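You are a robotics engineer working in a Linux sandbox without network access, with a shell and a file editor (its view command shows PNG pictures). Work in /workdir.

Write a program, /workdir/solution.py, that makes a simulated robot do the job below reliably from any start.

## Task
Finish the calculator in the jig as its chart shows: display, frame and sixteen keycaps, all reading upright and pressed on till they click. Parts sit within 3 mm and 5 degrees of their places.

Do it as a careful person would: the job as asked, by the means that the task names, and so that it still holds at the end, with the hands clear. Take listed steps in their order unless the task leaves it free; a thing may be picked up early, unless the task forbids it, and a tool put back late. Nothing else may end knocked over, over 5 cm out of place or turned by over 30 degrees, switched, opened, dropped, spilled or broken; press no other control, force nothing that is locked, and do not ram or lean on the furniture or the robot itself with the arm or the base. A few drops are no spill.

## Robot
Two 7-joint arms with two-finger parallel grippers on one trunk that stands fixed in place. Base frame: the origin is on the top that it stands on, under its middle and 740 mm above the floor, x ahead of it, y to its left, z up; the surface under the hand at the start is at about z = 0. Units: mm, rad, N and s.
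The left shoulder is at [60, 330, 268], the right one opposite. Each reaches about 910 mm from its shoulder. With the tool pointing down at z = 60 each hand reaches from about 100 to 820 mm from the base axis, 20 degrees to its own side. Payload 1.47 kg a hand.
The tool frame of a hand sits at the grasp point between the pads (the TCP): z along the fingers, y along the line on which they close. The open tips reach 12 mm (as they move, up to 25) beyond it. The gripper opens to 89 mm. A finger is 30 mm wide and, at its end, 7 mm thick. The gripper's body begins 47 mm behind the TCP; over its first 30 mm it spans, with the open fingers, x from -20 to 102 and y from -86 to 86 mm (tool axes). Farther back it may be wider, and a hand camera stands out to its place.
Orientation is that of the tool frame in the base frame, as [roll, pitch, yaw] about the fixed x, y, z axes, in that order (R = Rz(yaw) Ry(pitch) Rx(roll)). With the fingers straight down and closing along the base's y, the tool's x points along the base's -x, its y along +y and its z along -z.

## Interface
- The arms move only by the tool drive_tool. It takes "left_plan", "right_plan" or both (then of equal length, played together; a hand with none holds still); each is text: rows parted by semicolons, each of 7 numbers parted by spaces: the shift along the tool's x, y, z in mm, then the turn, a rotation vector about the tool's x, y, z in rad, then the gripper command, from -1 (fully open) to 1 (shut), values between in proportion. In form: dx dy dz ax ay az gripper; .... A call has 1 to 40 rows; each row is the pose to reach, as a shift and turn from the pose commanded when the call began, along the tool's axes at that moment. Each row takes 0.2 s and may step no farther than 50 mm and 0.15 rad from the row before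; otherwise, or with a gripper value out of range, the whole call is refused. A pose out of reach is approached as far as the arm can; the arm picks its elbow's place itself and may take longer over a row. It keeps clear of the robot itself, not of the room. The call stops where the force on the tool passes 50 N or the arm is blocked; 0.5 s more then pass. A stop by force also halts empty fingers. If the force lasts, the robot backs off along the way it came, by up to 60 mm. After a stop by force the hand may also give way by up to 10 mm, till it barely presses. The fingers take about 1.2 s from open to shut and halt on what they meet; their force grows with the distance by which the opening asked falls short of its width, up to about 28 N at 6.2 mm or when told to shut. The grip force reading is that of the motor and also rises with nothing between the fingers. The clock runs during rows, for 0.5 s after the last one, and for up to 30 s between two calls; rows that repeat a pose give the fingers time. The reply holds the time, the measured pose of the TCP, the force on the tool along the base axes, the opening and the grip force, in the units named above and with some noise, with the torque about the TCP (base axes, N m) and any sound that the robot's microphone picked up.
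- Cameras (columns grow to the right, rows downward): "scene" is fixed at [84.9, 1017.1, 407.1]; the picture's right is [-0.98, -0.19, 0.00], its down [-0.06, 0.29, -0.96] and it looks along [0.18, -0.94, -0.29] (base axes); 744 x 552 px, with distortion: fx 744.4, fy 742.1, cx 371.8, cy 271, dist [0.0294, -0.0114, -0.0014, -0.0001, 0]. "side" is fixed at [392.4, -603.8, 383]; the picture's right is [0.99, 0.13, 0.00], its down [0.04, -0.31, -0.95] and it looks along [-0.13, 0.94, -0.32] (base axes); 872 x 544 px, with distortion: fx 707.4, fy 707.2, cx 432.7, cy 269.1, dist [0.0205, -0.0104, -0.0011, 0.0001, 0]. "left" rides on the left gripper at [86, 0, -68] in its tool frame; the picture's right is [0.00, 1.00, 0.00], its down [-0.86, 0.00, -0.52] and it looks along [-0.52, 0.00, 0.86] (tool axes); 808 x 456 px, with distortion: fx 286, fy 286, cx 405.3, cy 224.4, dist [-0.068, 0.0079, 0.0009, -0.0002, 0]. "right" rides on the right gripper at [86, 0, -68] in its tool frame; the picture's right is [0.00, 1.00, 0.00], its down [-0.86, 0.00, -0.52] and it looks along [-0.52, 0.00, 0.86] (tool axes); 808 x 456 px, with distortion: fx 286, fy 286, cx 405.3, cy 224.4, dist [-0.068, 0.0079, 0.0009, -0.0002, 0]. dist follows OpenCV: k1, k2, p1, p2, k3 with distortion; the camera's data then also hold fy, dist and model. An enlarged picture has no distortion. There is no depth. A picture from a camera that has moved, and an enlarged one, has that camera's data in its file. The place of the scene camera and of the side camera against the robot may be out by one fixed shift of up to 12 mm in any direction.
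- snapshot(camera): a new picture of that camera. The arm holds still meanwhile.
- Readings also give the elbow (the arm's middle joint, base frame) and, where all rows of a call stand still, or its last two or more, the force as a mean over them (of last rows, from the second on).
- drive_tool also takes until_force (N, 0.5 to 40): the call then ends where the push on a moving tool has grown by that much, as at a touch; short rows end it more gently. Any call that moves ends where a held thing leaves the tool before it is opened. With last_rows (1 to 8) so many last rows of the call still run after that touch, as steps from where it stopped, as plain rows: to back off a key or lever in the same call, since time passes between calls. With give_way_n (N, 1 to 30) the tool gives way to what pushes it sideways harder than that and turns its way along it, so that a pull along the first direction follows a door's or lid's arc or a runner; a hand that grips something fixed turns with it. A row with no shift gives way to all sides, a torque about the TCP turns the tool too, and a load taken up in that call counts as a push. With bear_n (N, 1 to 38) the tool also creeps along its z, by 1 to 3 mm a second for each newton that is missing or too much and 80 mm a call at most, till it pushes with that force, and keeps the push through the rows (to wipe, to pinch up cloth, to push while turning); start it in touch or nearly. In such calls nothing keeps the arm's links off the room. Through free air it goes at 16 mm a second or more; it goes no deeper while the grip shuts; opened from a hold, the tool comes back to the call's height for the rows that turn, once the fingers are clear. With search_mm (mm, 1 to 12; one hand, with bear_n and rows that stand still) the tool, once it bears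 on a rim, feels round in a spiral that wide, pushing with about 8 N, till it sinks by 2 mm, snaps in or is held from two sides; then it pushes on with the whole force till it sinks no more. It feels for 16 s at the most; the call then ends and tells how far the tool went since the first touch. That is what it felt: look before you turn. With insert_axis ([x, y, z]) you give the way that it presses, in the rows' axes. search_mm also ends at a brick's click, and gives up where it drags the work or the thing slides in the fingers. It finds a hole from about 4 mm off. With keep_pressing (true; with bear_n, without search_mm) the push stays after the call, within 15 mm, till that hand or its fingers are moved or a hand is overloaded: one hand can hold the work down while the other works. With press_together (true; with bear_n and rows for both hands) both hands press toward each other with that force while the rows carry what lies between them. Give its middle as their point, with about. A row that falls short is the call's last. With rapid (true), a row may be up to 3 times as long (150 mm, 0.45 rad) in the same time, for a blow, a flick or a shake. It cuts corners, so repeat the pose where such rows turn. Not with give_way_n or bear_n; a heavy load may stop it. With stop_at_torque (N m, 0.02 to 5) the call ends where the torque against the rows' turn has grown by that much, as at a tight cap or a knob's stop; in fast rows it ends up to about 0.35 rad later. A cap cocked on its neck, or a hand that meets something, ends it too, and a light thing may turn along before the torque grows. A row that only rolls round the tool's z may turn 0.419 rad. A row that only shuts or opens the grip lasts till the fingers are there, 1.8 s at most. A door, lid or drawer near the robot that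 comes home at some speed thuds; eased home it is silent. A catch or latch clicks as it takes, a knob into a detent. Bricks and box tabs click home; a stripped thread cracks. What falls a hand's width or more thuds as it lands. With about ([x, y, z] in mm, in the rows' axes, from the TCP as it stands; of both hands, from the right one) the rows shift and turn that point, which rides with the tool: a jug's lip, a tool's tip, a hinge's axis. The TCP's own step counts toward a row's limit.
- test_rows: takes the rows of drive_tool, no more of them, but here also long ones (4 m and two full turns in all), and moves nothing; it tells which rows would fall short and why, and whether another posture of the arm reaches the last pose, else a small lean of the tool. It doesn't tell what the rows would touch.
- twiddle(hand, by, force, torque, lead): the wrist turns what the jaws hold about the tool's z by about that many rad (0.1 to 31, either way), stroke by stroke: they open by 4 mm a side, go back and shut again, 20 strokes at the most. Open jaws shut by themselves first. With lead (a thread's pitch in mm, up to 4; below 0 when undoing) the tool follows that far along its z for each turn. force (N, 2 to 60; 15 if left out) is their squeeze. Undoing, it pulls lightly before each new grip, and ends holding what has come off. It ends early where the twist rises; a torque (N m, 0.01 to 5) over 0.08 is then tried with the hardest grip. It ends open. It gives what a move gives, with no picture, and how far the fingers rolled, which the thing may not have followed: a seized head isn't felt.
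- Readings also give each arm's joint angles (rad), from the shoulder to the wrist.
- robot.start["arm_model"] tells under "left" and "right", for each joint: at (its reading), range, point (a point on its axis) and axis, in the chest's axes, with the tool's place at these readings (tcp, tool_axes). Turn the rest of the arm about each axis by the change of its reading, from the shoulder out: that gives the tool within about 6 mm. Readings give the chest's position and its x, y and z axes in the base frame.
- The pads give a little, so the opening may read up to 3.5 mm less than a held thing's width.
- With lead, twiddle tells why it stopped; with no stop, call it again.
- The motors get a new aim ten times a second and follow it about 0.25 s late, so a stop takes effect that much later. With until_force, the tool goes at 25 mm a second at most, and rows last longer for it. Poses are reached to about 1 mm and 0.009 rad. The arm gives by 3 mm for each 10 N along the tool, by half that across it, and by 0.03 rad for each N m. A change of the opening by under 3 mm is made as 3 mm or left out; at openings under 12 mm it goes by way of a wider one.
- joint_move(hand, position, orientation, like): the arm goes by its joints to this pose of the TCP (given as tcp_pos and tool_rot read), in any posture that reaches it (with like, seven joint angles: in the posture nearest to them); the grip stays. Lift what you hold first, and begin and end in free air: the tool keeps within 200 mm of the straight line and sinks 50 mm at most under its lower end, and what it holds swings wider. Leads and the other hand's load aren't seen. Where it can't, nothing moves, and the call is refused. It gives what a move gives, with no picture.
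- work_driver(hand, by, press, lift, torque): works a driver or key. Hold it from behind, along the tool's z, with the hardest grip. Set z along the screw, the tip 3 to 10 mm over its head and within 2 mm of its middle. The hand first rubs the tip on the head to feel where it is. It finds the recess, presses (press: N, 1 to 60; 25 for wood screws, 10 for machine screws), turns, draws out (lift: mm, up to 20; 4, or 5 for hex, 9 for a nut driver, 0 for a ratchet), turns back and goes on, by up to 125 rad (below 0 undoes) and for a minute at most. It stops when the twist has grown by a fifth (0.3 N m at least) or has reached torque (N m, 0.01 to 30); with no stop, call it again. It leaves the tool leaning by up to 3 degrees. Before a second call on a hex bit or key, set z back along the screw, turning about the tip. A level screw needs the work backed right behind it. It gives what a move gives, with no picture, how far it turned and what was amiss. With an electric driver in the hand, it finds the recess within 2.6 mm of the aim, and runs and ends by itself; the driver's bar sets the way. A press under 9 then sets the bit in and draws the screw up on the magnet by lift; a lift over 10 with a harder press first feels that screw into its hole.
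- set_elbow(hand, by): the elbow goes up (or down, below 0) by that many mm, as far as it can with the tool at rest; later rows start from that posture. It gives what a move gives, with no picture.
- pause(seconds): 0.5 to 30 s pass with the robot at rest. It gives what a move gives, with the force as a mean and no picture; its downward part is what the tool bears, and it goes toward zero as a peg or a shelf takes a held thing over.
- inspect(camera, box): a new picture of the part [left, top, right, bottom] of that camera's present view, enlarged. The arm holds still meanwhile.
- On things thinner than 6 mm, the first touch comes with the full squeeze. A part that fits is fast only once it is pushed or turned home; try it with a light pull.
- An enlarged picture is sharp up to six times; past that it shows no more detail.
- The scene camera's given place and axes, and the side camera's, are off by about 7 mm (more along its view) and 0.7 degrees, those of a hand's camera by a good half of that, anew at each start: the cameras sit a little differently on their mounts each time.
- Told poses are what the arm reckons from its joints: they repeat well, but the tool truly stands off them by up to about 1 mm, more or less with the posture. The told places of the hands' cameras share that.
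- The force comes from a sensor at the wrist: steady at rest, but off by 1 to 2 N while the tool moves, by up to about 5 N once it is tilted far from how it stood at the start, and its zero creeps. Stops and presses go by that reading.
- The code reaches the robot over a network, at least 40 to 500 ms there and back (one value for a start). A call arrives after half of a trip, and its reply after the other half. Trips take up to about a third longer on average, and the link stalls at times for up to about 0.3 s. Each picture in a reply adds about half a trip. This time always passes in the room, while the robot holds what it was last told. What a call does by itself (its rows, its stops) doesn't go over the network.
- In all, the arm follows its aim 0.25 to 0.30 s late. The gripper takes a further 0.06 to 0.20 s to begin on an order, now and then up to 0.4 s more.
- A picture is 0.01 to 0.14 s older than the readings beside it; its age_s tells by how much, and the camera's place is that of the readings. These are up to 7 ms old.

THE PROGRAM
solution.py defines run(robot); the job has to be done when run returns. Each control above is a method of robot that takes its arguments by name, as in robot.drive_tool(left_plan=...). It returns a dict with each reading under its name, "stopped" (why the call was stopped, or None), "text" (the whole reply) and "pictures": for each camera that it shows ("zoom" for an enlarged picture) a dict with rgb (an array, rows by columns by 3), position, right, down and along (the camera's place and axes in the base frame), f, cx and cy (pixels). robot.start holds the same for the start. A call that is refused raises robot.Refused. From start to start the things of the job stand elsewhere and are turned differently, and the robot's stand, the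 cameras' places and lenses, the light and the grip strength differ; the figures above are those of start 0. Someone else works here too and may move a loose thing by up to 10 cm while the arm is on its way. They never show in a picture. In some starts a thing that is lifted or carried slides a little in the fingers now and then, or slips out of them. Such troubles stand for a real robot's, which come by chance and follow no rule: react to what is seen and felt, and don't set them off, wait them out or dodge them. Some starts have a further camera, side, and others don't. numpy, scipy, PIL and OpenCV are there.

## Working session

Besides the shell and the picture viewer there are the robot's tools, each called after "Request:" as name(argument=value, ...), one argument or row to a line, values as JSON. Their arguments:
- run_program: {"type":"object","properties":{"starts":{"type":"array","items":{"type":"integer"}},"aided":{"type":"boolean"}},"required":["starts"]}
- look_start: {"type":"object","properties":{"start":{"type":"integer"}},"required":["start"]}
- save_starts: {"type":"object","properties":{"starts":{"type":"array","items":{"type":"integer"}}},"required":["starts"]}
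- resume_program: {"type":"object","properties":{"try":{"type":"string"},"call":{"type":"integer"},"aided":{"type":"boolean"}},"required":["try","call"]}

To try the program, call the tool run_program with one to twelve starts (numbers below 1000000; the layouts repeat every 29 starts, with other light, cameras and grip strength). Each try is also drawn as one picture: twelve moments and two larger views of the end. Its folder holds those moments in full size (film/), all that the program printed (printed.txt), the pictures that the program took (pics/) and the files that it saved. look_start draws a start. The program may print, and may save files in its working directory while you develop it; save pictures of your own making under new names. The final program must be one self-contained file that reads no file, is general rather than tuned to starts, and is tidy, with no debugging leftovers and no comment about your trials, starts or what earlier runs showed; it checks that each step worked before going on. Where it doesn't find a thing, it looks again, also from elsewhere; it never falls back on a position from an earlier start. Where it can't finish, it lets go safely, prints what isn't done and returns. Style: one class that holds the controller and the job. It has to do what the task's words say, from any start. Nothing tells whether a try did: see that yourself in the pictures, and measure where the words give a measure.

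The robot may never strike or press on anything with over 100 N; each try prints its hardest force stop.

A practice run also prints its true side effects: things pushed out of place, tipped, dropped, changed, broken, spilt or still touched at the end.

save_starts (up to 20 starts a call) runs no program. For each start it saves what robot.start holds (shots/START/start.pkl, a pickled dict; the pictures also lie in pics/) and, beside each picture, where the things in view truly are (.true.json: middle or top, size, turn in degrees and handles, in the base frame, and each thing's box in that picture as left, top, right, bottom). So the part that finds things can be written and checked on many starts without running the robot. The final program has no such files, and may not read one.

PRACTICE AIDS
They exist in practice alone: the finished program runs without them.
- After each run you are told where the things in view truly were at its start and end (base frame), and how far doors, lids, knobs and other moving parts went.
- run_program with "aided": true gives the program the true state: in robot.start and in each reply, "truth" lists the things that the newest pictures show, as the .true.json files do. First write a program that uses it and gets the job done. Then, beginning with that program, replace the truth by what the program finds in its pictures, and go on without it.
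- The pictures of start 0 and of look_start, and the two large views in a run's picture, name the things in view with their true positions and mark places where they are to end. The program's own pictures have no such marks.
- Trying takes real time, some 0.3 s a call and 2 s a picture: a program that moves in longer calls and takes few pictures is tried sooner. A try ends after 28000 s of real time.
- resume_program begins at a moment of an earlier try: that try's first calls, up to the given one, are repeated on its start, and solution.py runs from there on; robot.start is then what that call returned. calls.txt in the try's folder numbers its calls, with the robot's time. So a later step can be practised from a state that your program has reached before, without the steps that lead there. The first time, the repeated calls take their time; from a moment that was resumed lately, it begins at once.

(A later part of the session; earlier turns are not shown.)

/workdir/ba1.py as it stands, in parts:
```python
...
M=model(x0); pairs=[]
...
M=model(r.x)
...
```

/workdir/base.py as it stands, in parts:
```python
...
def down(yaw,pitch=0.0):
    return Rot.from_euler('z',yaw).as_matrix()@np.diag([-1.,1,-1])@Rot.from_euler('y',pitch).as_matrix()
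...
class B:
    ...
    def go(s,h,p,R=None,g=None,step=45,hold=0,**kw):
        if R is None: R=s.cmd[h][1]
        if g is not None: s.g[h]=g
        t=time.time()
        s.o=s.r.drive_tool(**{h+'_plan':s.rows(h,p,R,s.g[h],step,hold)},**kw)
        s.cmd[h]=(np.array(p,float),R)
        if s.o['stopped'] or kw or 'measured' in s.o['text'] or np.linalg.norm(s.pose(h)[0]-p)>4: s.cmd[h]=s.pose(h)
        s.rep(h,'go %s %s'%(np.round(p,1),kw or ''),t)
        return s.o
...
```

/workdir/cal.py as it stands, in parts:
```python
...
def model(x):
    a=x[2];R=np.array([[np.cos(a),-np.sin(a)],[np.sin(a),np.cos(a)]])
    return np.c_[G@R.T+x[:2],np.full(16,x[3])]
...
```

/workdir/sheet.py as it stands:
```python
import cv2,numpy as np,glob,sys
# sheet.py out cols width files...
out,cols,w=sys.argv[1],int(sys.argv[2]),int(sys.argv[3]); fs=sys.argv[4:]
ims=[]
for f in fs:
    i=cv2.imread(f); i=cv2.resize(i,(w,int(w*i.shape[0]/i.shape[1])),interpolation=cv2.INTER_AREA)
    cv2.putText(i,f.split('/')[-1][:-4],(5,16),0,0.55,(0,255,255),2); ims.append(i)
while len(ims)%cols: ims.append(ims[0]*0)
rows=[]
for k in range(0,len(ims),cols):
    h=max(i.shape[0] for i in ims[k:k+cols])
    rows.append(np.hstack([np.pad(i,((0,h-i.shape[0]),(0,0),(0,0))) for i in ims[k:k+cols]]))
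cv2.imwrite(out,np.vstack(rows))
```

Request:
run_program(
  starts=[0],
)

```text
start 0: the program ran to its end; ended at 105 s after 56 calls; force stops 0; side effects: ck two is still touched; picture: runs/007_start0/film.png
truly, at the start (base frame, mm): display module middle [477.0, 355.0, 6.0], turned 62.0 degrees; display frame middle [477.0, -14.0, 7.0], turned -87.0 degrees; seven keycap middle [138.0, 227.0, 7.0], turned 8.0 degrees; eight keycap middle [138.0, 79.0, 7.0], turned 131.0 degrees; nine keycap middle [205.0, 371.0, 7.0], turned -93.0 degrees; divide keycap middle [189.0, 203.0, 7.0], turned -43.0 degrees; four keycap middle [136.0, 267.0, 7.0], turned -174.0 degrees; five keycap middle [403.0, 302.0, 7.0], turned -178.0 degrees; six keycap middle [290.0, 355.0, 7.0], turned 154.0 degrees; times keycap middle [505.0, 181.0, 7.0], turned 163.0 degrees; one keycap middle [243.0, 16.0, 7.0], turned -77.0 degrees; two keycap middle [313.0, 285.0, 7.0], turned -30.0 degrees; three keycap middle [187.0, 287.0, 7.0], turned -32.0 degrees; minus keycap middle [337.0, 39.0, 7.0], turned 155.0 degrees; clear keycap middle [301.0, -43.0, 7.0], turned 42.0 degrees; zero keycap middle [334.0, 325.0, 7.0], turned -80.0 degrees
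truly, at the end (base frame, mm): display module middle [477.0, 355.0, 6.0], turned 62.0 degrees; display frame middle [477.0, -14.0, 7.0], turned -87.0 degrees; seven keycap middle [138.0, 227.0, 7.0], turned 8.0 degrees; eight keycap middle [138.0, 79.0, 7.0], turned 131.0 degrees; nine keycap middle [205.0, 371.0, 7.0], turned -93.0 degrees; divide keycap middle [189.0, 203.0, 7.0], turned -43.0 degrees; four keycap middle [136.0, 267.0, 7.0], turned -174.0 degrees; five keycap middle [403.0, 302.0, 7.0], turned -178.0 degrees; six keycap middle [290.0, 355.0, 7.0], turned 154.0 degrees; times keycap middle [505.0, 181.0, 7.0], turned 163.0 degrees; one keycap middle [243.0, 16.0, 7.0], turned -77.0 degrees; two keycap middle [350.0, 171.0, 75.0], turned 0.0 degrees; three keycap middle [187.0, 287.0, 7.0], turned -32.0 degrees; minus keycap middle [337.0, 39.0, 7.0], turned 155.0 degrees; clear keycap middle [301.0, -43.0, 7.0], turned 42.0 degrees; zero keycap middle [334.0, 325.0, 7.0], turned -80.0 degrees
e, as far along as the tool got"]
go [265.1 127.5  75. ]  left -> [265.3, 127.7, 74.9] [3.138, -0.002, 0.002] F [0.0, -0.1, 0.1] w 0.0 22.7 q [1.864, -0.749, -1.216, 2.803, -0.942, 0.909, 1.461] t 80.1 real 0.4 []
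go [380.1 169.5  75. ]  left -> [380.6, 169.1, 74.0] [3.14, 0.002, 0.002] F [-0.1, 0.0, -0.2] w 0.0 22.6 q [1.923, -0.74, -1.492, 2.559, -0.977, 0.942, 1.178] t 81.5 real 0.7 []
go [380.1 169.5  60. ]  left -> [380.6, 169.5, 60.0] [3.142, 0.0, 0.002] F [-0.1, 0.0, 0.0] w 0.0 22.5 q [1.965, -0.724, -1.559, 2.562, -1.009, 0.899, 1.192] t 82.3 real 0.3 []
go [380.1 169.5  36. ] {'until_force': 3} left -> [380.5, 168.8, 45.5] [3.142, 0.0, 0.002] F [0.1, 0.1, 0.3] w 0.0 22.2 q [2.016, -0.714, -1.632, 2.566, -1.045, 0.855, 1.213] t 86.2 real 1.1 ["stopped in row 17 (left hand): the force on the tool changed by as much as was asked; the commanded pose now lies on the row's line, as far along as the tool got"]
go [380.1 169.5  75. ]  left -> [379.0, 170.3, 75.5] [3.14, -0.002, 0.002] F [0.0, 0.1, -0.2] w 0.0 22.9 q [1.904, -0.721, -1.478, 2.567, -0.962, 0.927, 1.168] t 87.0 real 0.5 []
go [313 285  75]  left -> [312.7, 285.4, 75.6] [-3.14, 0.0, -0.527] F [0.1, 0.2, 0.2] w 30.7 0.1 q [1.243, -1.058, -1.23, 2.876, -1.11, 1.162, 0.443] t 89.2 real 0.6 []
go [313 285  31]  left -> [312.2, 285.8, 31.7] [-3.14, 0.004, -0.527] F [0.2, 0.0, -0.2] w 30.7 0.0 q [1.339, -0.979, -1.452, 2.885, -1.29, 1.033, 0.51] t 90.1 real 0.3 []
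go [313 285  31]  left -> [312.3, 285.8, 31.7] [-3.14, 0.002, -0.529] F [0.0, 0.2, 0.2] w 18.7 27.7 q [1.337, -0.977, -1.454, 2.885, -1.292, 1.031, 0.51] t 92.5 real 0.8 []
go [313 285  80]  left -> [312.1, 285.5, 80.6] [-3.14, 0.002, -0.529] F [0.3, 0.0, -0.2] w 18.7 27.5 q [1.236, -1.068, -1.208, 2.875, -1.091, 1.18, 0.436] t 93.5 real 0.7 []
go [350 100 200]  left -> [349.4, 100.7, 200.4] [3.141, -0.002, -1.57] F [0.3, 0.2, -0.3] w 18.7 28.1 q [2.061, -0.925, -1.133, 2.368, -0.827, 1.374, -0.209] t 95.9 real 1.2 []
go [ 380 -150  280]  left -> [379.7, -149.3, 280.7] [3.116, -1.501, -1.545] F [-1.5, 0.4, -1.1] w 18.7 28.4 q [2.566, -1.637, -1.651, 2.159, -2.012, 0.044, 0.344] t 98.7 real 1.4 []
go [350 100 200]  left -> [349.0, 101.1, 200.1] [3.14, 0.0, -1.576] F [0.0, 0.0, 0.2] w 18.7 27.5 q [2.051, -0.909, -1.129, 2.372, -0.817, 1.363, -0.225] t 101.8 real 1.3 []
go [350 170 100]  left -> [349.6, 170.5, 100.0] [3.14, 0.003, -0.004] F [0.1, -0.1, 0.1] w 18.7 27.7 q [1.684, -0.634, -1.22, 2.655, -0.78, 0.908, 1.087] t 104.8 real 1.3 []
```

```bash
cd /workdir && head -32 runs/007_start0/printed.txt | cut -c1-250; python3 sheet.py pics/m1.png 2 808 $(ls runs/007_start0/pics/*.png | grep -v 000_ | tail -8)
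```

```text
jm [ -50 -700  300] right -> [-49.9, -699.9, 299.1] [-3.14, 0.0, -1.569] F [0.1, -0.3, 0.2] w 88.9 0.1 q [-1.785, -0.314, -0.065, 2.154, -0.017, 1.302, -0.272] t 4.8 real 1.2 []
jm [342.8 170.  136.6] left -> [343.0, 169.7, 136.8] [-3.138, -0.002, 0.0] F [0.1, -0.1, -0.1] w 88.9 0.0 q [0.506, -0.36, 0.012, 2.681, 0.0, 0.82, 0.517] t 7.9 real 1.0 []
jm [286.5 170.  133.9] left -> [286.0, 170.4, 133.7] [-3.14, -0.499, 0.0] F [-0.8, 0.1, -0.4] w 88.9 0.1 q [0.785, -0.867, -0.002, 3.128, -0.635, 0.611, 1.262] t 9.7 real 0.5 []
jm [320.  204.  123.9] left -> [319.8, 204.2, 123.8] [3.138, -0.501, -1.565] F [0.0, 0.4, -0.3] w 88.9 0.1 q [0.148, -0.522, 0.012, 2.904, 0.721, 0.815, -1.927] t 14.2 real 1.2 []
jm [320.  162.8 111. ] left -> [319.6, 162.6, 111.2] [3.14, 0.002, -1.567] F [0.0, 0.1, 0.0] w 88.9 0.2 q [0.567, -0.358, 0.005, 2.765, 0.002, 0.737, -0.997] t 16.2 real 0.7 []
jm [320.  177.2 111. ] left -> [320.0, 177.6, 110.8] [3.14, 0.002, 1.574] F [0.0, 0.1, -0.1] w 88.9 0.0 q [0.487, -0.389, 0.047, 2.794, 0.028, 0.735, 2.084] t 20.6 real 1.4 []
jm [320.  138.7 183.8] left -> [319.8, 139.0, 183.9] [-3.14, -0.496, 1.567] F [-0.1, -0.4, -0.2] w 88.9 0.1 q [0.864, -0.147, -0.005, 2.332, -0.325, 1.356, 2.56] t 22.2 real 0.6 []
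jm [321.9 172.6 129.5] left -> [321.5, 172.9, 129.5] [-3.138, -0.201, -2.196] F [0.2, 0.0, -0.2] w 88.9 0.1 q [0.44, -0.391, -0.014, 2.73, 0.255, 0.855, -1.943] t 28.3 real 1.8 []
calib [308.6365, 169.4572, 0.0001, 27.7723, -0.3255, -1.1288, 6.328, 0.0021, 0.003, -0.0051] 0.25720039048759147 [16, 16, 16, 16, 16, 16, 16]
jm [477.   20.4 102.9] left -> [477.3, 20.2, 102.3] [3.138, -0.492, -1.571] F [-0.2, 0.3, -0.3] w 88.9 0.0 q [0.522, 0.239, 0.012, 2.213, 0.822, 0.588, -1.712] t 30.1 real 0.6 []
jm [477.  320.6  99.9] left -> [477.1, 320.3, 99.9] [3.14, -0.501, 1.571] F [0.1, -0.7, -0.3] w 88.9 0.1 q [0.335, 0.126, -0.099, 2.321, -0.611, 0.918, 2.239] t 35.5 real 1.6 []
jm [430.  204.4 108.9] left -> [429.7, 204.3, 109.1] [3.138, -0.498, -1.567] F [0.1, 0.4, -0.2] w 88.9 0.1 q [0.18, -0.07, -0.054, 2.545, 0.756, 0.756, -2.03] t 41.2 real 1.8 []
no ik [250, 330, 90] 0.07090794724710074 [ 0.   -0.94  0.    3.13 -0.    0.92  0.  ]
jm [250 330  90] left -> [250.0, 330.4, 89.7] [3.136, 0.002, 0.0] F [0.1, 0.2, 0.0] w 88.9 0.0 q [-0.002, -0.929, -0.005, 3.159, 0.0, 0.913, -0.005] t 44.4 real 1.1 []
go [240 330  40]  left -> [240.4, 330.0, 40.0] [3.142, 0.002, 0.002] F [0.0, -0.1, 0.0] w 0.0 18.5 q [0.726, -1.253, -1.276, 3.152, -1.279, 1.251, 0.738] t 48.1 real 1.2 []
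go [240 330  15] {'until_force': 3} left -> [240.4, 330.3, 24.6] [3.142, 0.002, 0.002] F [0.3, 0.0, 0.4] w 0.0 18.7 q [0.754, -1.18, -1.377, 3.15, -1.381, 1.18, 0.764] t 52.3 real 1.5 ["stopped in row 18 (left hand): the force on the tool changed by 
go [240 330  40]  left -> [239.3, 329.9, 39.6] [3.142, 0.002, 0.002] F [0.0, 0.0, -0.3] w 0.0 18.7 q [0.733, -1.299, -1.302, 3.154, -1.304, 1.297, 0.747] t 53.0 real 0.4 []
go [240 330  40]  left -> [239.3, 329.9, 39.5] [3.142, 0.002, 0.002] F [0.0, 0.1, -0.2] w 18.7 0.0 q [0.733, -1.299, -1.302, 3.154, -1.304, 1.297, 0.749] t 55.8 real 0.7 []
go [240 330  15] {'until_force': 3} left -> [239.9, 329.5, 25.4] [3.142, 0.002, 0.002] F [0.2, -0.1, 0.6] w 18.7 0.1 q [0.761, -1.234, -1.395, 3.152, -1.396, 1.234, 0.773] t 59.9 real 1.4 ["stopped in row 17 (left hand): the force on the tool changed
go [240 330  40]  left -> [239.7, 329.7, 39.4] [3.142, 0.0, 0.002] F [-0.1, 0.2, -0.1] w 18.7 0.2 q [0.731, -1.285, -1.295, 3.154, -1.299, 1.281, 0.747] t 60.6 real 0.3 []
go [240 330  40]  left -> [239.7, 329.7, 39.3] [3.142, 0.0, 0.002] F [-0.1, 0.2, -0.1] w 40.0 0.0 q [0.733, -1.283, -1.297, 3.154, -1.3, 1.281, 0.747] t 63.4 real 0.8 []
go [240 330  15] {'until_force': 3} left -> [239.9, 330.0, 24.4] [3.142, 0.0, 0.002] F [-0.1, -0.1, 0.6] w 40.0 0.0 q [0.759, -1.216, -1.396, 3.152, -1.4, 1.215, 0.771] t 67.8 real 1.3 ["stopped in row 19 (left hand): the force on the tool changed by
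go [240 330  40]  left -> [240.0, 329.8, 39.9] [3.142, -0.002, 0.002] F [-0.1, 0.0, -0.3] w 40.0 0.1 q [0.724, -1.272, -1.286, 3.156, -1.292, 1.267, 0.74] t 68.6 real 0.3 []
go [240 330  90]  left -> [239.8, 329.9, 89.8] [3.142, 0.0, 0.002] F [0.0, 0.1, -0.1] w 0.0 22.8 q [0.742, -1.435, -1.005, 3.108, -1.002, 1.452, 0.716] t 70.6 real 0.7 []
go [352.1 211.5  75. ]  left -> [352.0, 212.0, 74.9] [-3.138, 0.003, 0.002] F [0.1, 0.1, 0.1] w 0.0 22.6 q [1.672, -0.853, -1.363, 2.693, -1.045, 1.023, 1.15] t 72.0 real 0.6 []
go [352.1 211.5  60. ]  left -> [351.8, 211.8, 59.7] [3.142, 0.0, 0.002] F [0.2, 0.3, 0.0] w 0.0 22.8 q [1.702, -0.827, -1.429, 2.702, -1.089, 0.967, 1.166] t 72.8 real 0.4 []
go [352.1 211.5  36. ] {'until_force': 3} left -> [351.8, 211.7, 55.6] [3.142, 0.0, 0.002] F [0.1, -0.1, 0.3] w 0.0 23.1 q [1.714, -0.819, -1.452, 2.704, -1.1, 0.949, 1.171] t 74.8 real 0.7 ["stopped in row 7 (left hand): the force on the tool change
go [352.1 211.5  75. ]  left -> [351.5, 211.2, 75.0] [3.14, -0.002, 0.002] F [0.3, 0.4, -0.3] w 0.0 22.4 q [1.662, -0.84, -1.356, 2.698, -1.038, 1.004, 1.143] t 75.5 real 0.6 []
go [265.1 127.5  75. ]  left -> [264.9, 127.3, 74.5] [-3.14, -0.003, 0.002] F [0.0, -0.1, 0.0] w 0.0 22.8 q [1.88, -0.759, -1.225, 2.8, -0.953, 0.923, 1.475] t 76.8 real 0.5 []
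go [265.1 127.5  60. ]  left -> [265.0, 128.1, 59.9] [-3.141, 0.0, 0.002] F [0.0, 0.1, 0.0] w 0.0 23.7 q [1.913, -0.712, -1.293, 2.806, -0.984, 0.855, 1.482] t 77.5 real 0.4 []
go [265.1 127.5  36. ] {'until_force': 3} left -> [265.0, 127.6, 55.5] [-3.141, 0.0, 0.002] F [0.3, 0.1, 0.3] w 0.0 22.1 q [1.927, -0.695, -1.316, 2.808, -0.993, 0.831, 1.485] t 79.3 real 0.7 ["stopped in row 6 (left hand): the force on the tool chan
go [265.1 127.5  75. ]  left -> [265.3, 127.7, 74.9] [3.138, -0.002, 0.002] F [0.0, -0.1, 0.1] w 0.0 22.7 q [1.864, -0.749, -1.216, 2.803, -0.942, 0.909, 1.461] t 80.1 real 0.4 []
```

View /workdir/pics/m1.png

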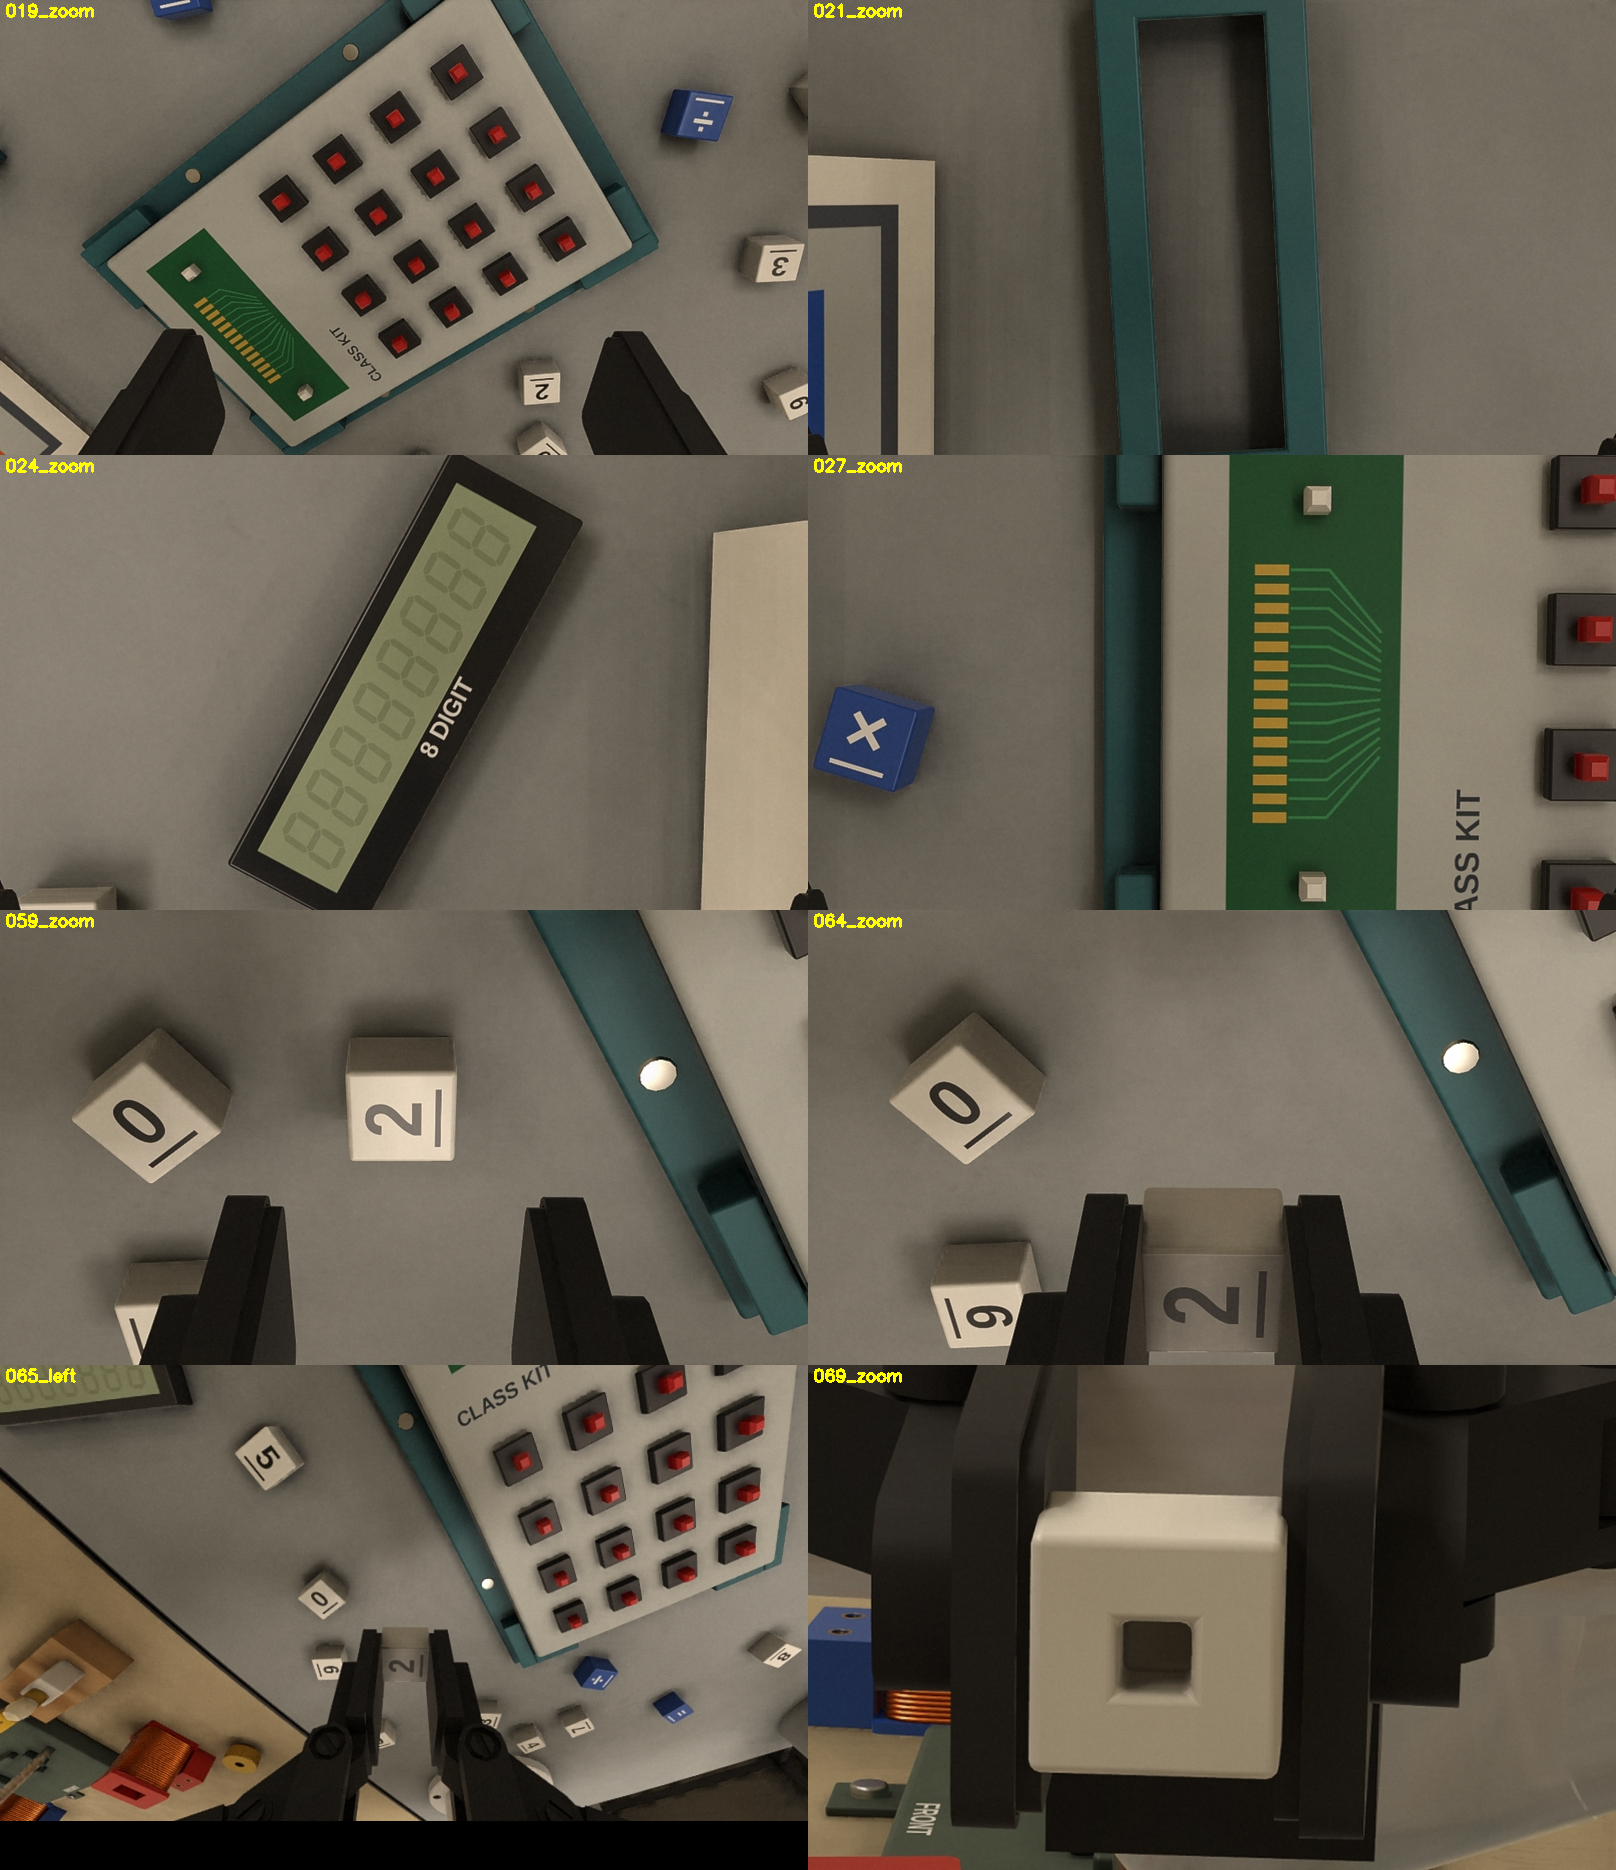

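```bash
cd /workdir && cat > probe5.py <<'E'
def run(robot):
    b=B(robot); h='left'; pi=np.pi; b.g[h]=1; print(robot.start.keys())
    x=np.array([308.6365, 169.4572, 0.0001, 27.7723]); M=model(x); p=M[5]*[1,1,0]; print(p)
    b.cmd[h]=(np.array([350,170,100.]),down(pi))
    z=np.array([0,0,1.])
    b.go(h,p+z*75); b.go(h,p+z*66,hold=2)
    robot.inspect(camera=h,box=[305,170,505,320])
    for off in ([3,0,0],[2,0,0],[1.3,0,0],[0,-2,0],[0,-1.3,0],[0,0,0]):
        print('off',off)
        b.go(h,p+off+z*66,down(pi),hold=2)
        b.go(h,p+off+z*54,down(pi),step=0.7,until_force=4)
        b.go(h,b.cmd[h][0]*[1,1,0]+z*66)
    robot.inspect(camera=h,box=[305,170,505,320])
    b.go(h,p+z*66,down(pi),hold=2)
    for zz in np.arange(63,50,-1.0):
        b.go(h,p+z*zz,hold=2)
        if b.o['left_ft_force'][2]>33: break
    robot.inspect(camera=h,box=[305,170,505,320])
E
cat base.py cal.py probe5.py > solution.py
```

```text
(no output)
```

Request:
resume_program(
  try="runs/007_start0",
  call=56,
)

```text
start 0: the program ran to its end; ended at 152 s after 37 calls; force stops 0; side effects: ck two is still touched; picture: runs/008_start0/film.png
truly, at the start (base frame, mm): display module middle [477.0, 355.0, 6.0], turned 62.0 degrees; display frame middle [477.0, -14.0, 7.0], turned -87.0 degrees; seven keycap middle [138.0, 227.0, 7.0], turned 8.0 degrees; eight keycap middle [138.0, 79.0, 7.0], turned 131.0 degrees; nine keycap middle [205.0, 371.0, 7.0], turned -93.0 degrees; divide keycap middle [189.0, 203.0, 7.0], turned -43.0 degrees; four keycap middle [136.0, 267.0, 7.0], turned -174.0 degrees; five keycap middle [403.0, 302.0, 7.0], turned -178.0 degrees; six keycap middle [290.0, 355.0, 7.0], turned 154.0 degrees; times keycap middle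 [505.0, 181.0, 7.0], turned 163.0 degrees; one keycap middle [243.0, 16.0, 7.0], turned -77.0 degrees; two keycap middle [313.0, 285.0, 7.0], turned -30.0 degrees; three keycap middle [187.0, 287.0, 7.0], turned -32.0 degrees; minus keycap middle [337.0, 39.0, 7.0], turned 155.0 degrees; clear keycap middle [301.0, -43.0, 7.0], turned 42.0 degrees; zero keycap middle [334.0, 325.0, 7.0], turned -80.0 degrees
truly, at the end (base frame, mm): display module middle [477.0, 355.0, 6.0], turned 62.0 degrees; display frame middle [477.0, -14.0, 7.0], turned -87.0 degrees; seven keycap middle [138.0, 227.0, 7.0], turned 8.0 degrees; eight keycap middle [138.0, 79.0, 7.0], turned 131.0 degrees; nine keycap middle [205.0, 371.0, 7.0], turned -93.0 degrees; divide keycap middle [189.0, 203.0, 7.0], turned -43.0 degrees; four keycap middle [136.0, 267.0, 7.0], turned -174.0 degrees; five keycap middle [403.0, 302.0, 7.0], turned -178.0 degrees; six keycap middle [290.0, 355.0, 7.0], turned 154.0 degrees; times keycap middle [505.0, 181.0, 7.0], turned 163.0 degrees; one keycap middle [243.0, 16.0, 7.0], turned -77.0 degrees; two keycap middle [324.0, 183.0, 31.0], turned 0.0 degrees; three keycap middle [187.0, 287.0, 7.0], turned -32.0 degrees; minus keycap middle [337.0, 39.0, 7.0], turned 155.0 degrees; clear keycap middle [301.0, -43.0, 7.0], turned 42.0 degrees; zero keycap middle [334.0, 325.0, 7.0], turned -80.0 degrees
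3.1 183.5  66. ]  left -> [323.1, 184.0, 65.9] [3.14, 0.003, 0.004] F [-0.1, 0.3, 0.0] w 18.7 27.4 q [1.618, -0.585, -1.241, 2.779, -0.84, 0.773, 1.115] t 136.2 real 0.6 []
go [323.1 183.5  63. ]  left -> [323.3, 184.0, 62.4] [3.14, 0.003, 0.004] F [0.1, 0.2, 0.1] w 18.7 28.2 q [1.628, -0.571, -1.257, 2.78, -0.843, 0.756, 1.115] t 137.4 real 0.6 []
go [323.1 183.5  62. ]  left -> [323.1, 184.1, 61.5] [3.14, 0.003, 0.004] F [0.1, 0.2, 0.1] w 18.7 28.0 q [1.632, -0.567, -1.262, 2.78, -0.843, 0.75, 1.115] t 138.6 real 0.6 []
go [323.1 183.5  61. ]  left -> [323.0, 184.1, 60.2] [3.14, 0.003, 0.004] F [0.0, 0.3, -0.1] w 18.7 28.2 q [1.635, -0.562, -1.267, 2.78, -0.845, 0.744, 1.115] t 139.8 real 0.6 []
go [323.1 183.5  60. ]  left -> [323.1, 183.9, 59.2] [3.14, 0.003, 0.004] F [0.0, 0.1, 0.1] w 18.7 28.0 q [1.641, -0.559, -1.272, 2.78, -0.845, 0.74, 1.115] t 141.0 real 0.6 []
go [323.1 183.5  59. ]  left -> [323.0, 184.0, 58.7] [3.14, 0.003, 0.004] F [0.1, 0.0, 0.1] w 18.7 28.2 q [1.641, -0.555, -1.274, 2.782, -0.845, 0.737, 1.115] t 142.2 real 0.6 []
go [323.1 183.5  58. ]  left -> [322.7, 184.1, 57.9] [3.14, 0.003, 0.004] F [0.2, 0.1, -0.1] w 18.7 28.0 q [1.644, -0.552, -1.279, 2.782, -0.846, 0.73, 1.115] t 143.3 real 0.7 []
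go [323.1 183.5  57. ]  left -> [322.8, 184.1, 56.7] [3.14, 0.003, 0.004] F [0.1, 0.1, 0.1] w 18.7 28.1 q [1.648, -0.546, -1.285, 2.784, -0.846, 0.724, 1.115] t 144.6 real 0.6 []
go [323.1 183.5  56. ]  left -> [323.0, 183.9, 56.6] [3.14, 0.003, 0.004] F [-0.7, 0.4, 2.8] w 18.7 28.1 q [1.649, -0.546, -1.286, 2.782, -0.845, 0.724, 1.115] t 145.8 real 0.6 []
go [323.1 183.5  55. ]  left -> [323.1, 183.6, 56.6] [3.14, 0.003, 0.004] F [-2.1, 1.2, 6.3] w 18.7 27.9 q [1.653, -0.545, -1.288, 2.782, -0.843, 0.723, 1.115] t 146.9 real 0.6 []
go [323.1 183.5  54. ]  left -> [323.2, 183.4, 56.5] [3.142, 0.003, 0.004] F [-3.2, 2.2, 9.7] w 18.7 27.6 q [1.655, -0.541, -1.288, 2.78, -0.841, 0.723, 1.114] t 148.1 real 0.6 []
go [323.1 183.5  53. ]  left -> [323.3, 183.4, 56.5] [3.14, 0.003, 0.004] F [-4.1, 1.3, 12.4] w 18.7 27.4 q [1.653, -0.543, -1.29, 2.78, -0.843, 0.721, 1.114] t 149.3 real 0.6 []
go [323.1 183.5  52. ]  left -> [323.3, 183.4, 56.4] [3.14, 0.005, 0.004] F [-5.2, 1.9, 15.6] w 18.7 28.1 q [1.655, -0.541, -1.29, 2.78, -0.841, 0.721, 1.112] t 150.5 real 0.6 []
go [323.1 183.5  51. ]  left -> [323.7, 183.1, 56.0] [3.142, 0.005, 0.004] F [-10.5, 5.2, 31.2] w 18.7 28.0 q [1.66, -0.536, -1.293, 2.779, -0.836, 0.719, 1.11] t 151.7 real 0.8 []
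```

```bash
cd /workdir && cat runs/008_start0/printed.txt | sed 's/ q \[[^]]*\]//' | cut -c1-250 | head -30; python3 sheet.py pics/m1.png 2 808 $(ls runs/008_start0/pics/*.png | grep -v 000_ | tail -3); ls runs/008_start0/pics/
```

```text
dict_keys(['stopped', 'text', 'time_s', 'left_tcp_pos', 'left_tool_rot', 'left_ft_force', 'left_wrist_torque', 'left_width', 'left_grip_force', 'left_joint angles', 'left_elbow', 'right_tcp_pos', 'right_tool_rot', 'right_ft_force', 'right_wrist_torqu
[323.13509993 183.45864993   0.        ]
go [323.1 183.5  75. ]  left -> [322.7, 184.0, 75.6] [3.14, 0.003, -0.005] F [0.1, 0.3, -0.2] w 18.7 28.1 t 105.6 real 0.5 []
go [323.1 183.5  66. ]  left -> [322.7, 183.8, 66.4] [3.14, 0.003, -0.005] F [0.0, 0.0, 0.1] w 18.7 28.2 t 106.8 real 0.6 []
off [3, 0, 0]
go [326.1 183.5  66. ]  left -> [326.1, 183.7, 66.3] [3.14, 0.003, -0.005] F [-0.1, 0.0, -0.1] w 18.7 27.9 t 108.1 real 0.7 []
go [326.1 183.5  54. ] {'until_force': 4} left -> [326.5, 184.3, 62.4] [3.14, 0.003, -0.005] F [0.3, 0.6, 0.9] w 18.7 27.7 t 110.4 real 1.2 ["stopped in row 9 (left hand): the force on the tool changed by as much as was asked; the commanded pose now 
go [326.5 184.3  66. ]  left -> [326.0, 184.2, 65.8] [3.14, 0.003, -0.005] F [0.0, 0.0, 0.0] w 18.7 28.0 t 111.2 real 0.6 []
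off [2, 0, 0]
go [325.1 183.5  66. ]  left -> [324.1, 182.9, 65.6] [-3.142, -0.005, 0.004] F [0.1, 0.1, 0.0] w 18.7 28.0 t 112.4 real 0.6 []
go [325.1 183.5  54. ] {'until_force': 4} left -> [324.8, 182.8, 62.5] [-3.142, -0.005, 0.004] F [0.2, 0.2, 1.4] w 18.7 27.7 t 114.9 real 1.0 ["stopped in row 10 (left hand): the force on the tool changed by as much as was asked; the commanded pose n
go [324.8 182.8  66. ]  left -> [324.5, 182.6, 65.3] [-3.142, -0.005, 0.004] F [0.0, 0.2, -0.2] w 18.7 28.1 t 115.7 real 0.4 []
off [1.3, 0, 0]
go [324.4 183.5  66. ]  left -> [324.5, 183.8, 65.3] [3.14, 0.004, 0.003] F [0.1, 0.2, 0.0] w 18.7 28.0 t 116.8 real 0.5 []
go [324.4 183.5  54. ] {'until_force': 4} left -> [323.1, 183.9, 60.4] [3.14, 0.005, 0.003] F [-0.7, 0.3, -0.4] w 18.7 27.6 t 119.6 real 1.4 ["stopped in row 11 (left hand): the force on the tool changed by as much as was asked; the commanded pose no
go [323.1 183.9  66. ]  left -> [324.4, 184.2, 66.9] [3.14, 0.004, 0.003] F [0.1, 0.4, -0.1] w 18.7 28.0 t 120.4 real 0.5 []
off [0, -2, 0]
go [323.1 181.5  66. ]  left -> [324.0, 181.5, 66.7] [3.142, -0.005, -0.005] F [-0.1, 0.2, 0.0] w 18.7 27.9 t 121.6 real 0.6 []
go [323.1 181.5  54. ] {'until_force': 4} left -> [324.2, 181.3, 62.4] [3.142, -0.005, -0.005] F [0.0, -0.1, 0.4] w 18.7 27.9 t 123.9 real 1.1 ["stopped in row 9 (left hand): the force on the tool changed by as much as was asked; the commanded pose n
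go [324.2 181.3  66. ]  left -> [324.0, 181.2, 65.7] [3.142, -0.005, -0.005] F [0.2, 0.1, 0.0] w 18.7 27.8 t 124.7 real 0.6 []
off [0, -1.3, 0]
go [323.1 182.2  66. ]  left -> [322.9, 182.6, 65.8] [3.14, 0.004, 0.004] F [0.1, 0.2, -0.1] w 18.7 27.5 t 125.9 real 0.6 []
go [323.1 182.2  54. ] {'until_force': 4} left -> [323.3, 182.0, 62.4] [3.14, 0.004, 0.004] F [0.3, 0.2, 1.0] w 18.7 27.9 t 128.2 real 1.2 ["stopped in row 9 (left hand): the force on the tool changed by as much as was asked; the commanded pose now l
go [323.3 182.   66. ]  left -> [323.1, 182.2, 65.8] [3.14, 0.004, 0.004] F [0.1, 0.2, -0.1] w 18.7 28.1 t 129.0 real 0.5 []
off [0, 0, 0]
go [323.1 183.5  66. ]  left -> [322.7, 184.0, 65.8] [-3.133, -0.003, -0.005] F [0.1, 0.2, 0.0] w 18.7 28.1 t 130.2 real 0.6 []
go [323.1 183.5  54. ] {'until_force': 4} left -> [322.9, 183.5, 56.9] [-3.133, -0.003, -0.005] F [0.1, 0.0, 0.5] w 18.7 27.3 t 134.1 real 1.7 ["stopped in row 17 (left hand): the force on the tool changed by as much as was asked; the commanded pose 
go [322.9 183.5  66. ]  left -> [322.7, 183.9, 65.3] [-3.131, -0.003, -0.005] F [-0.3, 0.5, -0.4] w 18.7 28.3 t 134.9 real 0.6 []
go [323.1 183.5  66. ]  left -> [323.1, 184.0, 65.9] [3.14, 0.003, 0.004] F [-0.1, 0.3, 0.0] w 18.7 27.4 t 136.2 real 0.6 []
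go [323.1 183.5  63. ]  left -> [323.3, 184.0, 62.4] [3.14, 0.003, 0.004] F [0.1, 0.2, 0.1] w 18.7 28.2 t 137.4 real 0.6 []
076_zoom.json
076_zoom.png
099_zoom.json
099_zoom.png
116_zoom.json
116_zoom.png
```

View /workdir/pics/m1.png

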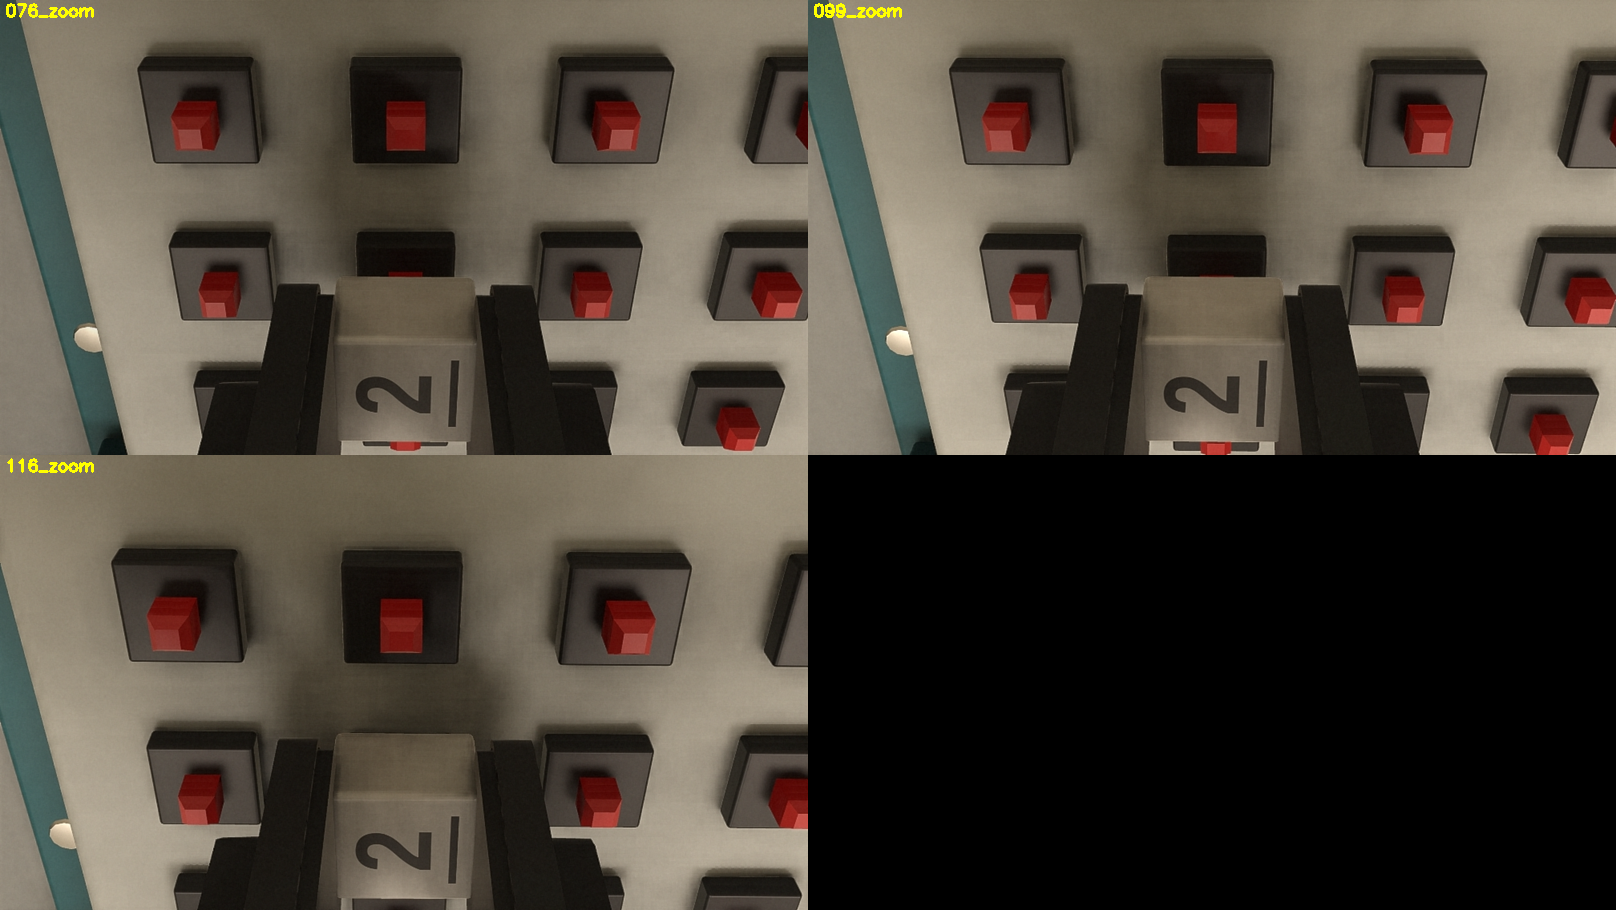

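```bash
cd /workdir && tail -5 runs/008_start0/calls.txt; head -1 runs/008_start0/printed.txt; tail -2 runs/008_start0/printed.txt; sed -i "s/or np.linalg.norm(s.pose(h)\[0\]-p)>4/or np.linalg.norm(s.pose(h)[0]-p)>15/" base.py; cat > probe6.py <<'E'
def run(robot):
    b=B(robot); h='left'; pi=np.pi; b.g[h]=1; print(robot.start['text'])
    p=np.array([323.1,183.5,0]); z=np.array([0,0,1.])
    b.cmd[h]=(p+z*57,down(pi))
    for zz in np.arange(56,44,-1.0):
        b.go(h,p+z*zz,hold=2)
        if b.o['left_ft_force'][2]>36: break
    print(b.o['text'])
    b.go(h,p+z*57,hold=2)
    for zz in (58,59,60): b.go(h,p+z*zz,hold=2)
    b.go(h,p+z*57,hold=2)
    b.go(h,p+z*57,g=0.45,hold=4)
    b.go(h,p+z*80); b.go(h,p+z*80,g=1,hold=4)
    robot.inspect(camera=h,box=[305,170,505,320])
    b.go(h,p+z*66);
    for zz in np.arange(63,50,-1.0):
        b.go(h,p+z*zz,hold=2)
        if b.o['left_ft_force'][2]>36: break
    b.go(h,p+z*80)
E
cat base.py cal.py probe6.py > solution.py
```

```text
89 148.1 s drive_tool
90 149.3 s drive_tool
91 150.5 s drive_tool
92 151.7 s drive_tool
93 151.8 s inspect
dict_keys(['stopped', 'text', 'time_s', 'left_tcp_pos', 'left_tool_rot', 'left_ft_force', 'left_wrist_torque', 'left_width', 'left_grip_force', 'left_joint angles', 'left_elbow', 'right_tcp_pos', 'right_tool_rot', 'right_ft_force', 'right_wrist_torque', 'right_width', 'right_grip_force', 'right_joint angles', 'right_elbow', "left joints allow a turn about the tool's z of", 'chest position', 'chest axes', 'pictures', 'arm_model'])
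go [323.1 183.5  52. ]  left -> [323.3, 183.4, 56.4] [3.14, 0.005, 0.004] F [-5.2, 1.9, 15.6] w 18.7 28.1 q [1.655, -0.541, -1.29, 2.78, -0.841, 0.721, 1.112] t 150.5 real 0.6 []
go [323.1 183.5  51. ]  left -> [323.7, 183.1, 56.0] [3.142, 0.005, 0.004] F [-10.5, 5.2, 31.2] w 18.7 28.0 q [1.66, -0.536, -1.293, 2.779, -0.836, 0.719, 1.11] t 151.7 real 0.8 []
```

Request:
resume_program(
  try="runs/008_start0",
  call=86,
)

```text
start 0: the program ran to its end; ended at 186 s after 36 calls; force stops 1, the hardest at 65 N; side effects: none; picture: runs/009_start0/film.png
truly, at the start (base frame, mm): display module middle [477.0, 355.0, 6.0], turned 62.0 degrees; display frame middle [477.0, -14.0, 7.0], turned -87.0 degrees; seven keycap middle [138.0, 227.0, 7.0], turned 8.0 degrees; eight keycap middle [138.0, 79.0, 7.0], turned 131.0 degrees; nine keycap middle [205.0, 371.0, 7.0], turned -93.0 degrees; divide keycap middle [189.0, 203.0, 7.0], turned -43.0 degrees; four keycap middle [136.0, 267.0, 7.0], turned -174.0 degrees; five keycap middle [403.0, 302.0, 7.0], turned -178.0 degrees; six keycap middle [290.0, 355.0, 7.0], turned 154.0 degrees; times keycap middle [505.0, 181.0, 7.0], turned 163.0 degrees; one keycap middle [243.0, 16.0, 7.0], turned -77.0 degrees; two keycap middle [313.0, 285.0, 7.0], turned -30.0 degrees; three keycap middle [187.0, 287.0, 7.0], turned -32.0 degrees; minus keycap middle [337.0, 39.0, 7.0], turned 155.0 degrees; clear keycap middle [301.0, -43.0, 7.0], turned 42.0 degrees; zero keycap middle [334.0, 325.0, 7.0], turned -80.0 degrees
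truly, at the end (base frame, mm): display module middle [477.0, 355.0, 6.0], turned 62.0 degrees; display frame middle [477.0, -14.0, 7.0], turned -87.0 degrees; seven keycap middle [138.0, 227.0, 7.0], turned 8.0 degrees; eight keycap middle [138.0, 79.0, 7.0], turned 131.0 degrees; nine keycap middle [205.0, 371.0, 7.0], turned -93.0 degrees; divide keycap middle [189.0, 203.0, 7.0], turned -43.0 degrees; four keycap middle [136.0, 267.0, 7.0], turned -174.0 degrees; five keycap middle [403.0, 302.0, 7.0], turned -178.0 degrees; six keycap middle [290.0, 355.0, 7.0], turned 154.0 degrees; times keycap middle [505.0, 181.0, 7.0], turned 163.0 degrees; one keycap middle [243.0, 16.0, 7.0], turned -77.0 degrees; two keycap middle [323.0, 184.0, 32.0], turned 1.0 degrees; three keycap middle [187.0, 287.0, 7.0], turned -32.0 degrees; minus keycap middle [337.0, 39.0, 7.0], turned 155.0 degrees; clear keycap middle [301.0, -43.0, 7.0], turned 42.0 degrees; zero keycap middle [334.0, 325.0, 7.0], turned -80.0 degrees
 -0.546, -1.25, 2.777, -0.806, 0.738, 1.091] t 173.6 real 0.6 ['stops so far: 1, the hardest at 65 N']
go [323.1 183.5  60. ]  left -> [323.8, 182.5, 62.6] [3.135, 0.008, 0.003] F [-2.1, 0.1, 8.8] w 0.0 22.0 q [1.625, -0.548, -1.25, 2.777, -0.806, 0.737, 1.089] t 174.8 real 0.7 ['stops so far: 1, the hardest at 65 N']
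go [323.1 183.5  59. ]  left -> [323.9, 182.4, 62.5] [3.135, 0.01, 0.003] F [-3.3, 0.6, 11.8] w 0.0 22.3 q [1.627, -0.546, -1.251, 2.777, -0.805, 0.737, 1.087] t 176.1 real 0.7 ['stops so far: 1, the hardest at 65 N']
go [323.1 183.5  58. ]  left -> [323.9, 182.1, 62.3] [3.135, 0.01, 0.003] F [-4.3, 1.4, 15.0] w 0.0 21.8 q [1.628, -0.545, -1.253, 2.775, -0.803, 0.737, 1.087] t 177.3 real 0.6 ['stops so far: 1, the hardest at 65 N']
go [323.1 183.5  57. ]  left -> [324.0, 181.9, 62.3] [3.136, 0.01, 0.003] F [-5.5, 2.5, 18.4] w 0.0 21.8 q [1.63, -0.543, -1.253, 2.773, -0.801, 0.737, 1.086] t 178.4 real 0.6 ['stops so far: 1, the hardest at 65 N']
go [323.1 183.5  56. ]  left -> [324.0, 181.8, 62.2] [3.136, 0.01, 0.002] F [-6.6, 3.6, 21.6] w 0.0 21.6 q [1.641, -0.555, -1.264, 2.772, -0.815, 0.745, 1.096] t 179.6 real 0.7 ['stops so far: 1, the hardest at 65 N']
go [323.1 183.5  55. ]  left -> [324.1, 181.7, 62.1] [3.138, 0.012, 0.002] F [-7.9, 4.8, 25.1] w 0.0 21.7 q [1.644, -0.553, -1.265, 2.77, -0.813, 0.745, 1.096] t 180.8 real 0.6 ['stops so far: 1, the hardest at 65 N']
go [323.1 183.5  54. ]  left -> [324.0, 181.8, 62.1] [3.136, 0.009, 0.002] F [-6.9, 4.0, 26.9] w 0.0 21.5 q [1.639, -0.553, -1.264, 2.773, -0.817, 0.742, 1.098] t 182.0 real 0.6 ['stops so far: 1, the hardest at 65 N']
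go [323.1 183.5  53. ]  left -> [324.2, 181.6, 62.0] [3.138, 0.012, 0.002] F [-10.0, 6.3, 31.5] w 0.0 21.9 q [1.646, -0.55, -1.267, 2.77, -0.812, 0.745, 1.094] t 183.3 real 0.6 ['stops so far: 1, the hardest at 65 N']
go [323.1 183.5  52. ]  left -> [324.1, 181.6, 62.0] [3.136, 0.01, 0.002] F [-9.2, 5.4, 33.5] w 0.0 21.9 q [1.641, -0.552, -1.265, 2.772, -0.815, 0.742, 1.096] t 184.4 real 0.6 ['stops so far: 1, the hardest at 65 N']
go [323.1 183.5  51. ]  left -> [324.1, 181.6, 61.9] [3.136, 0.01, 0.002] F [-10.3, 6.1, 36.6] w 0.0 22.2 q [1.642, -0.55, -1.265, 2.772, -0.813, 0.742, 1.094] t 185.7 real 0.6 ['stops so far: 1, the hardest at 65 N']
go [323.1 183.5  80. ]  left -> [323.5, 183.5, 79.4] [3.134, 0.007, 0.004] F [-0.1, 0.0, -0.3] w 0.0 22.8 q [1.567, -0.613, -1.168, 2.768, -0.792, 0.82, 1.087] t 186.4 real 0.4 ['stops so far: 1, the hardest at 65 N']
```

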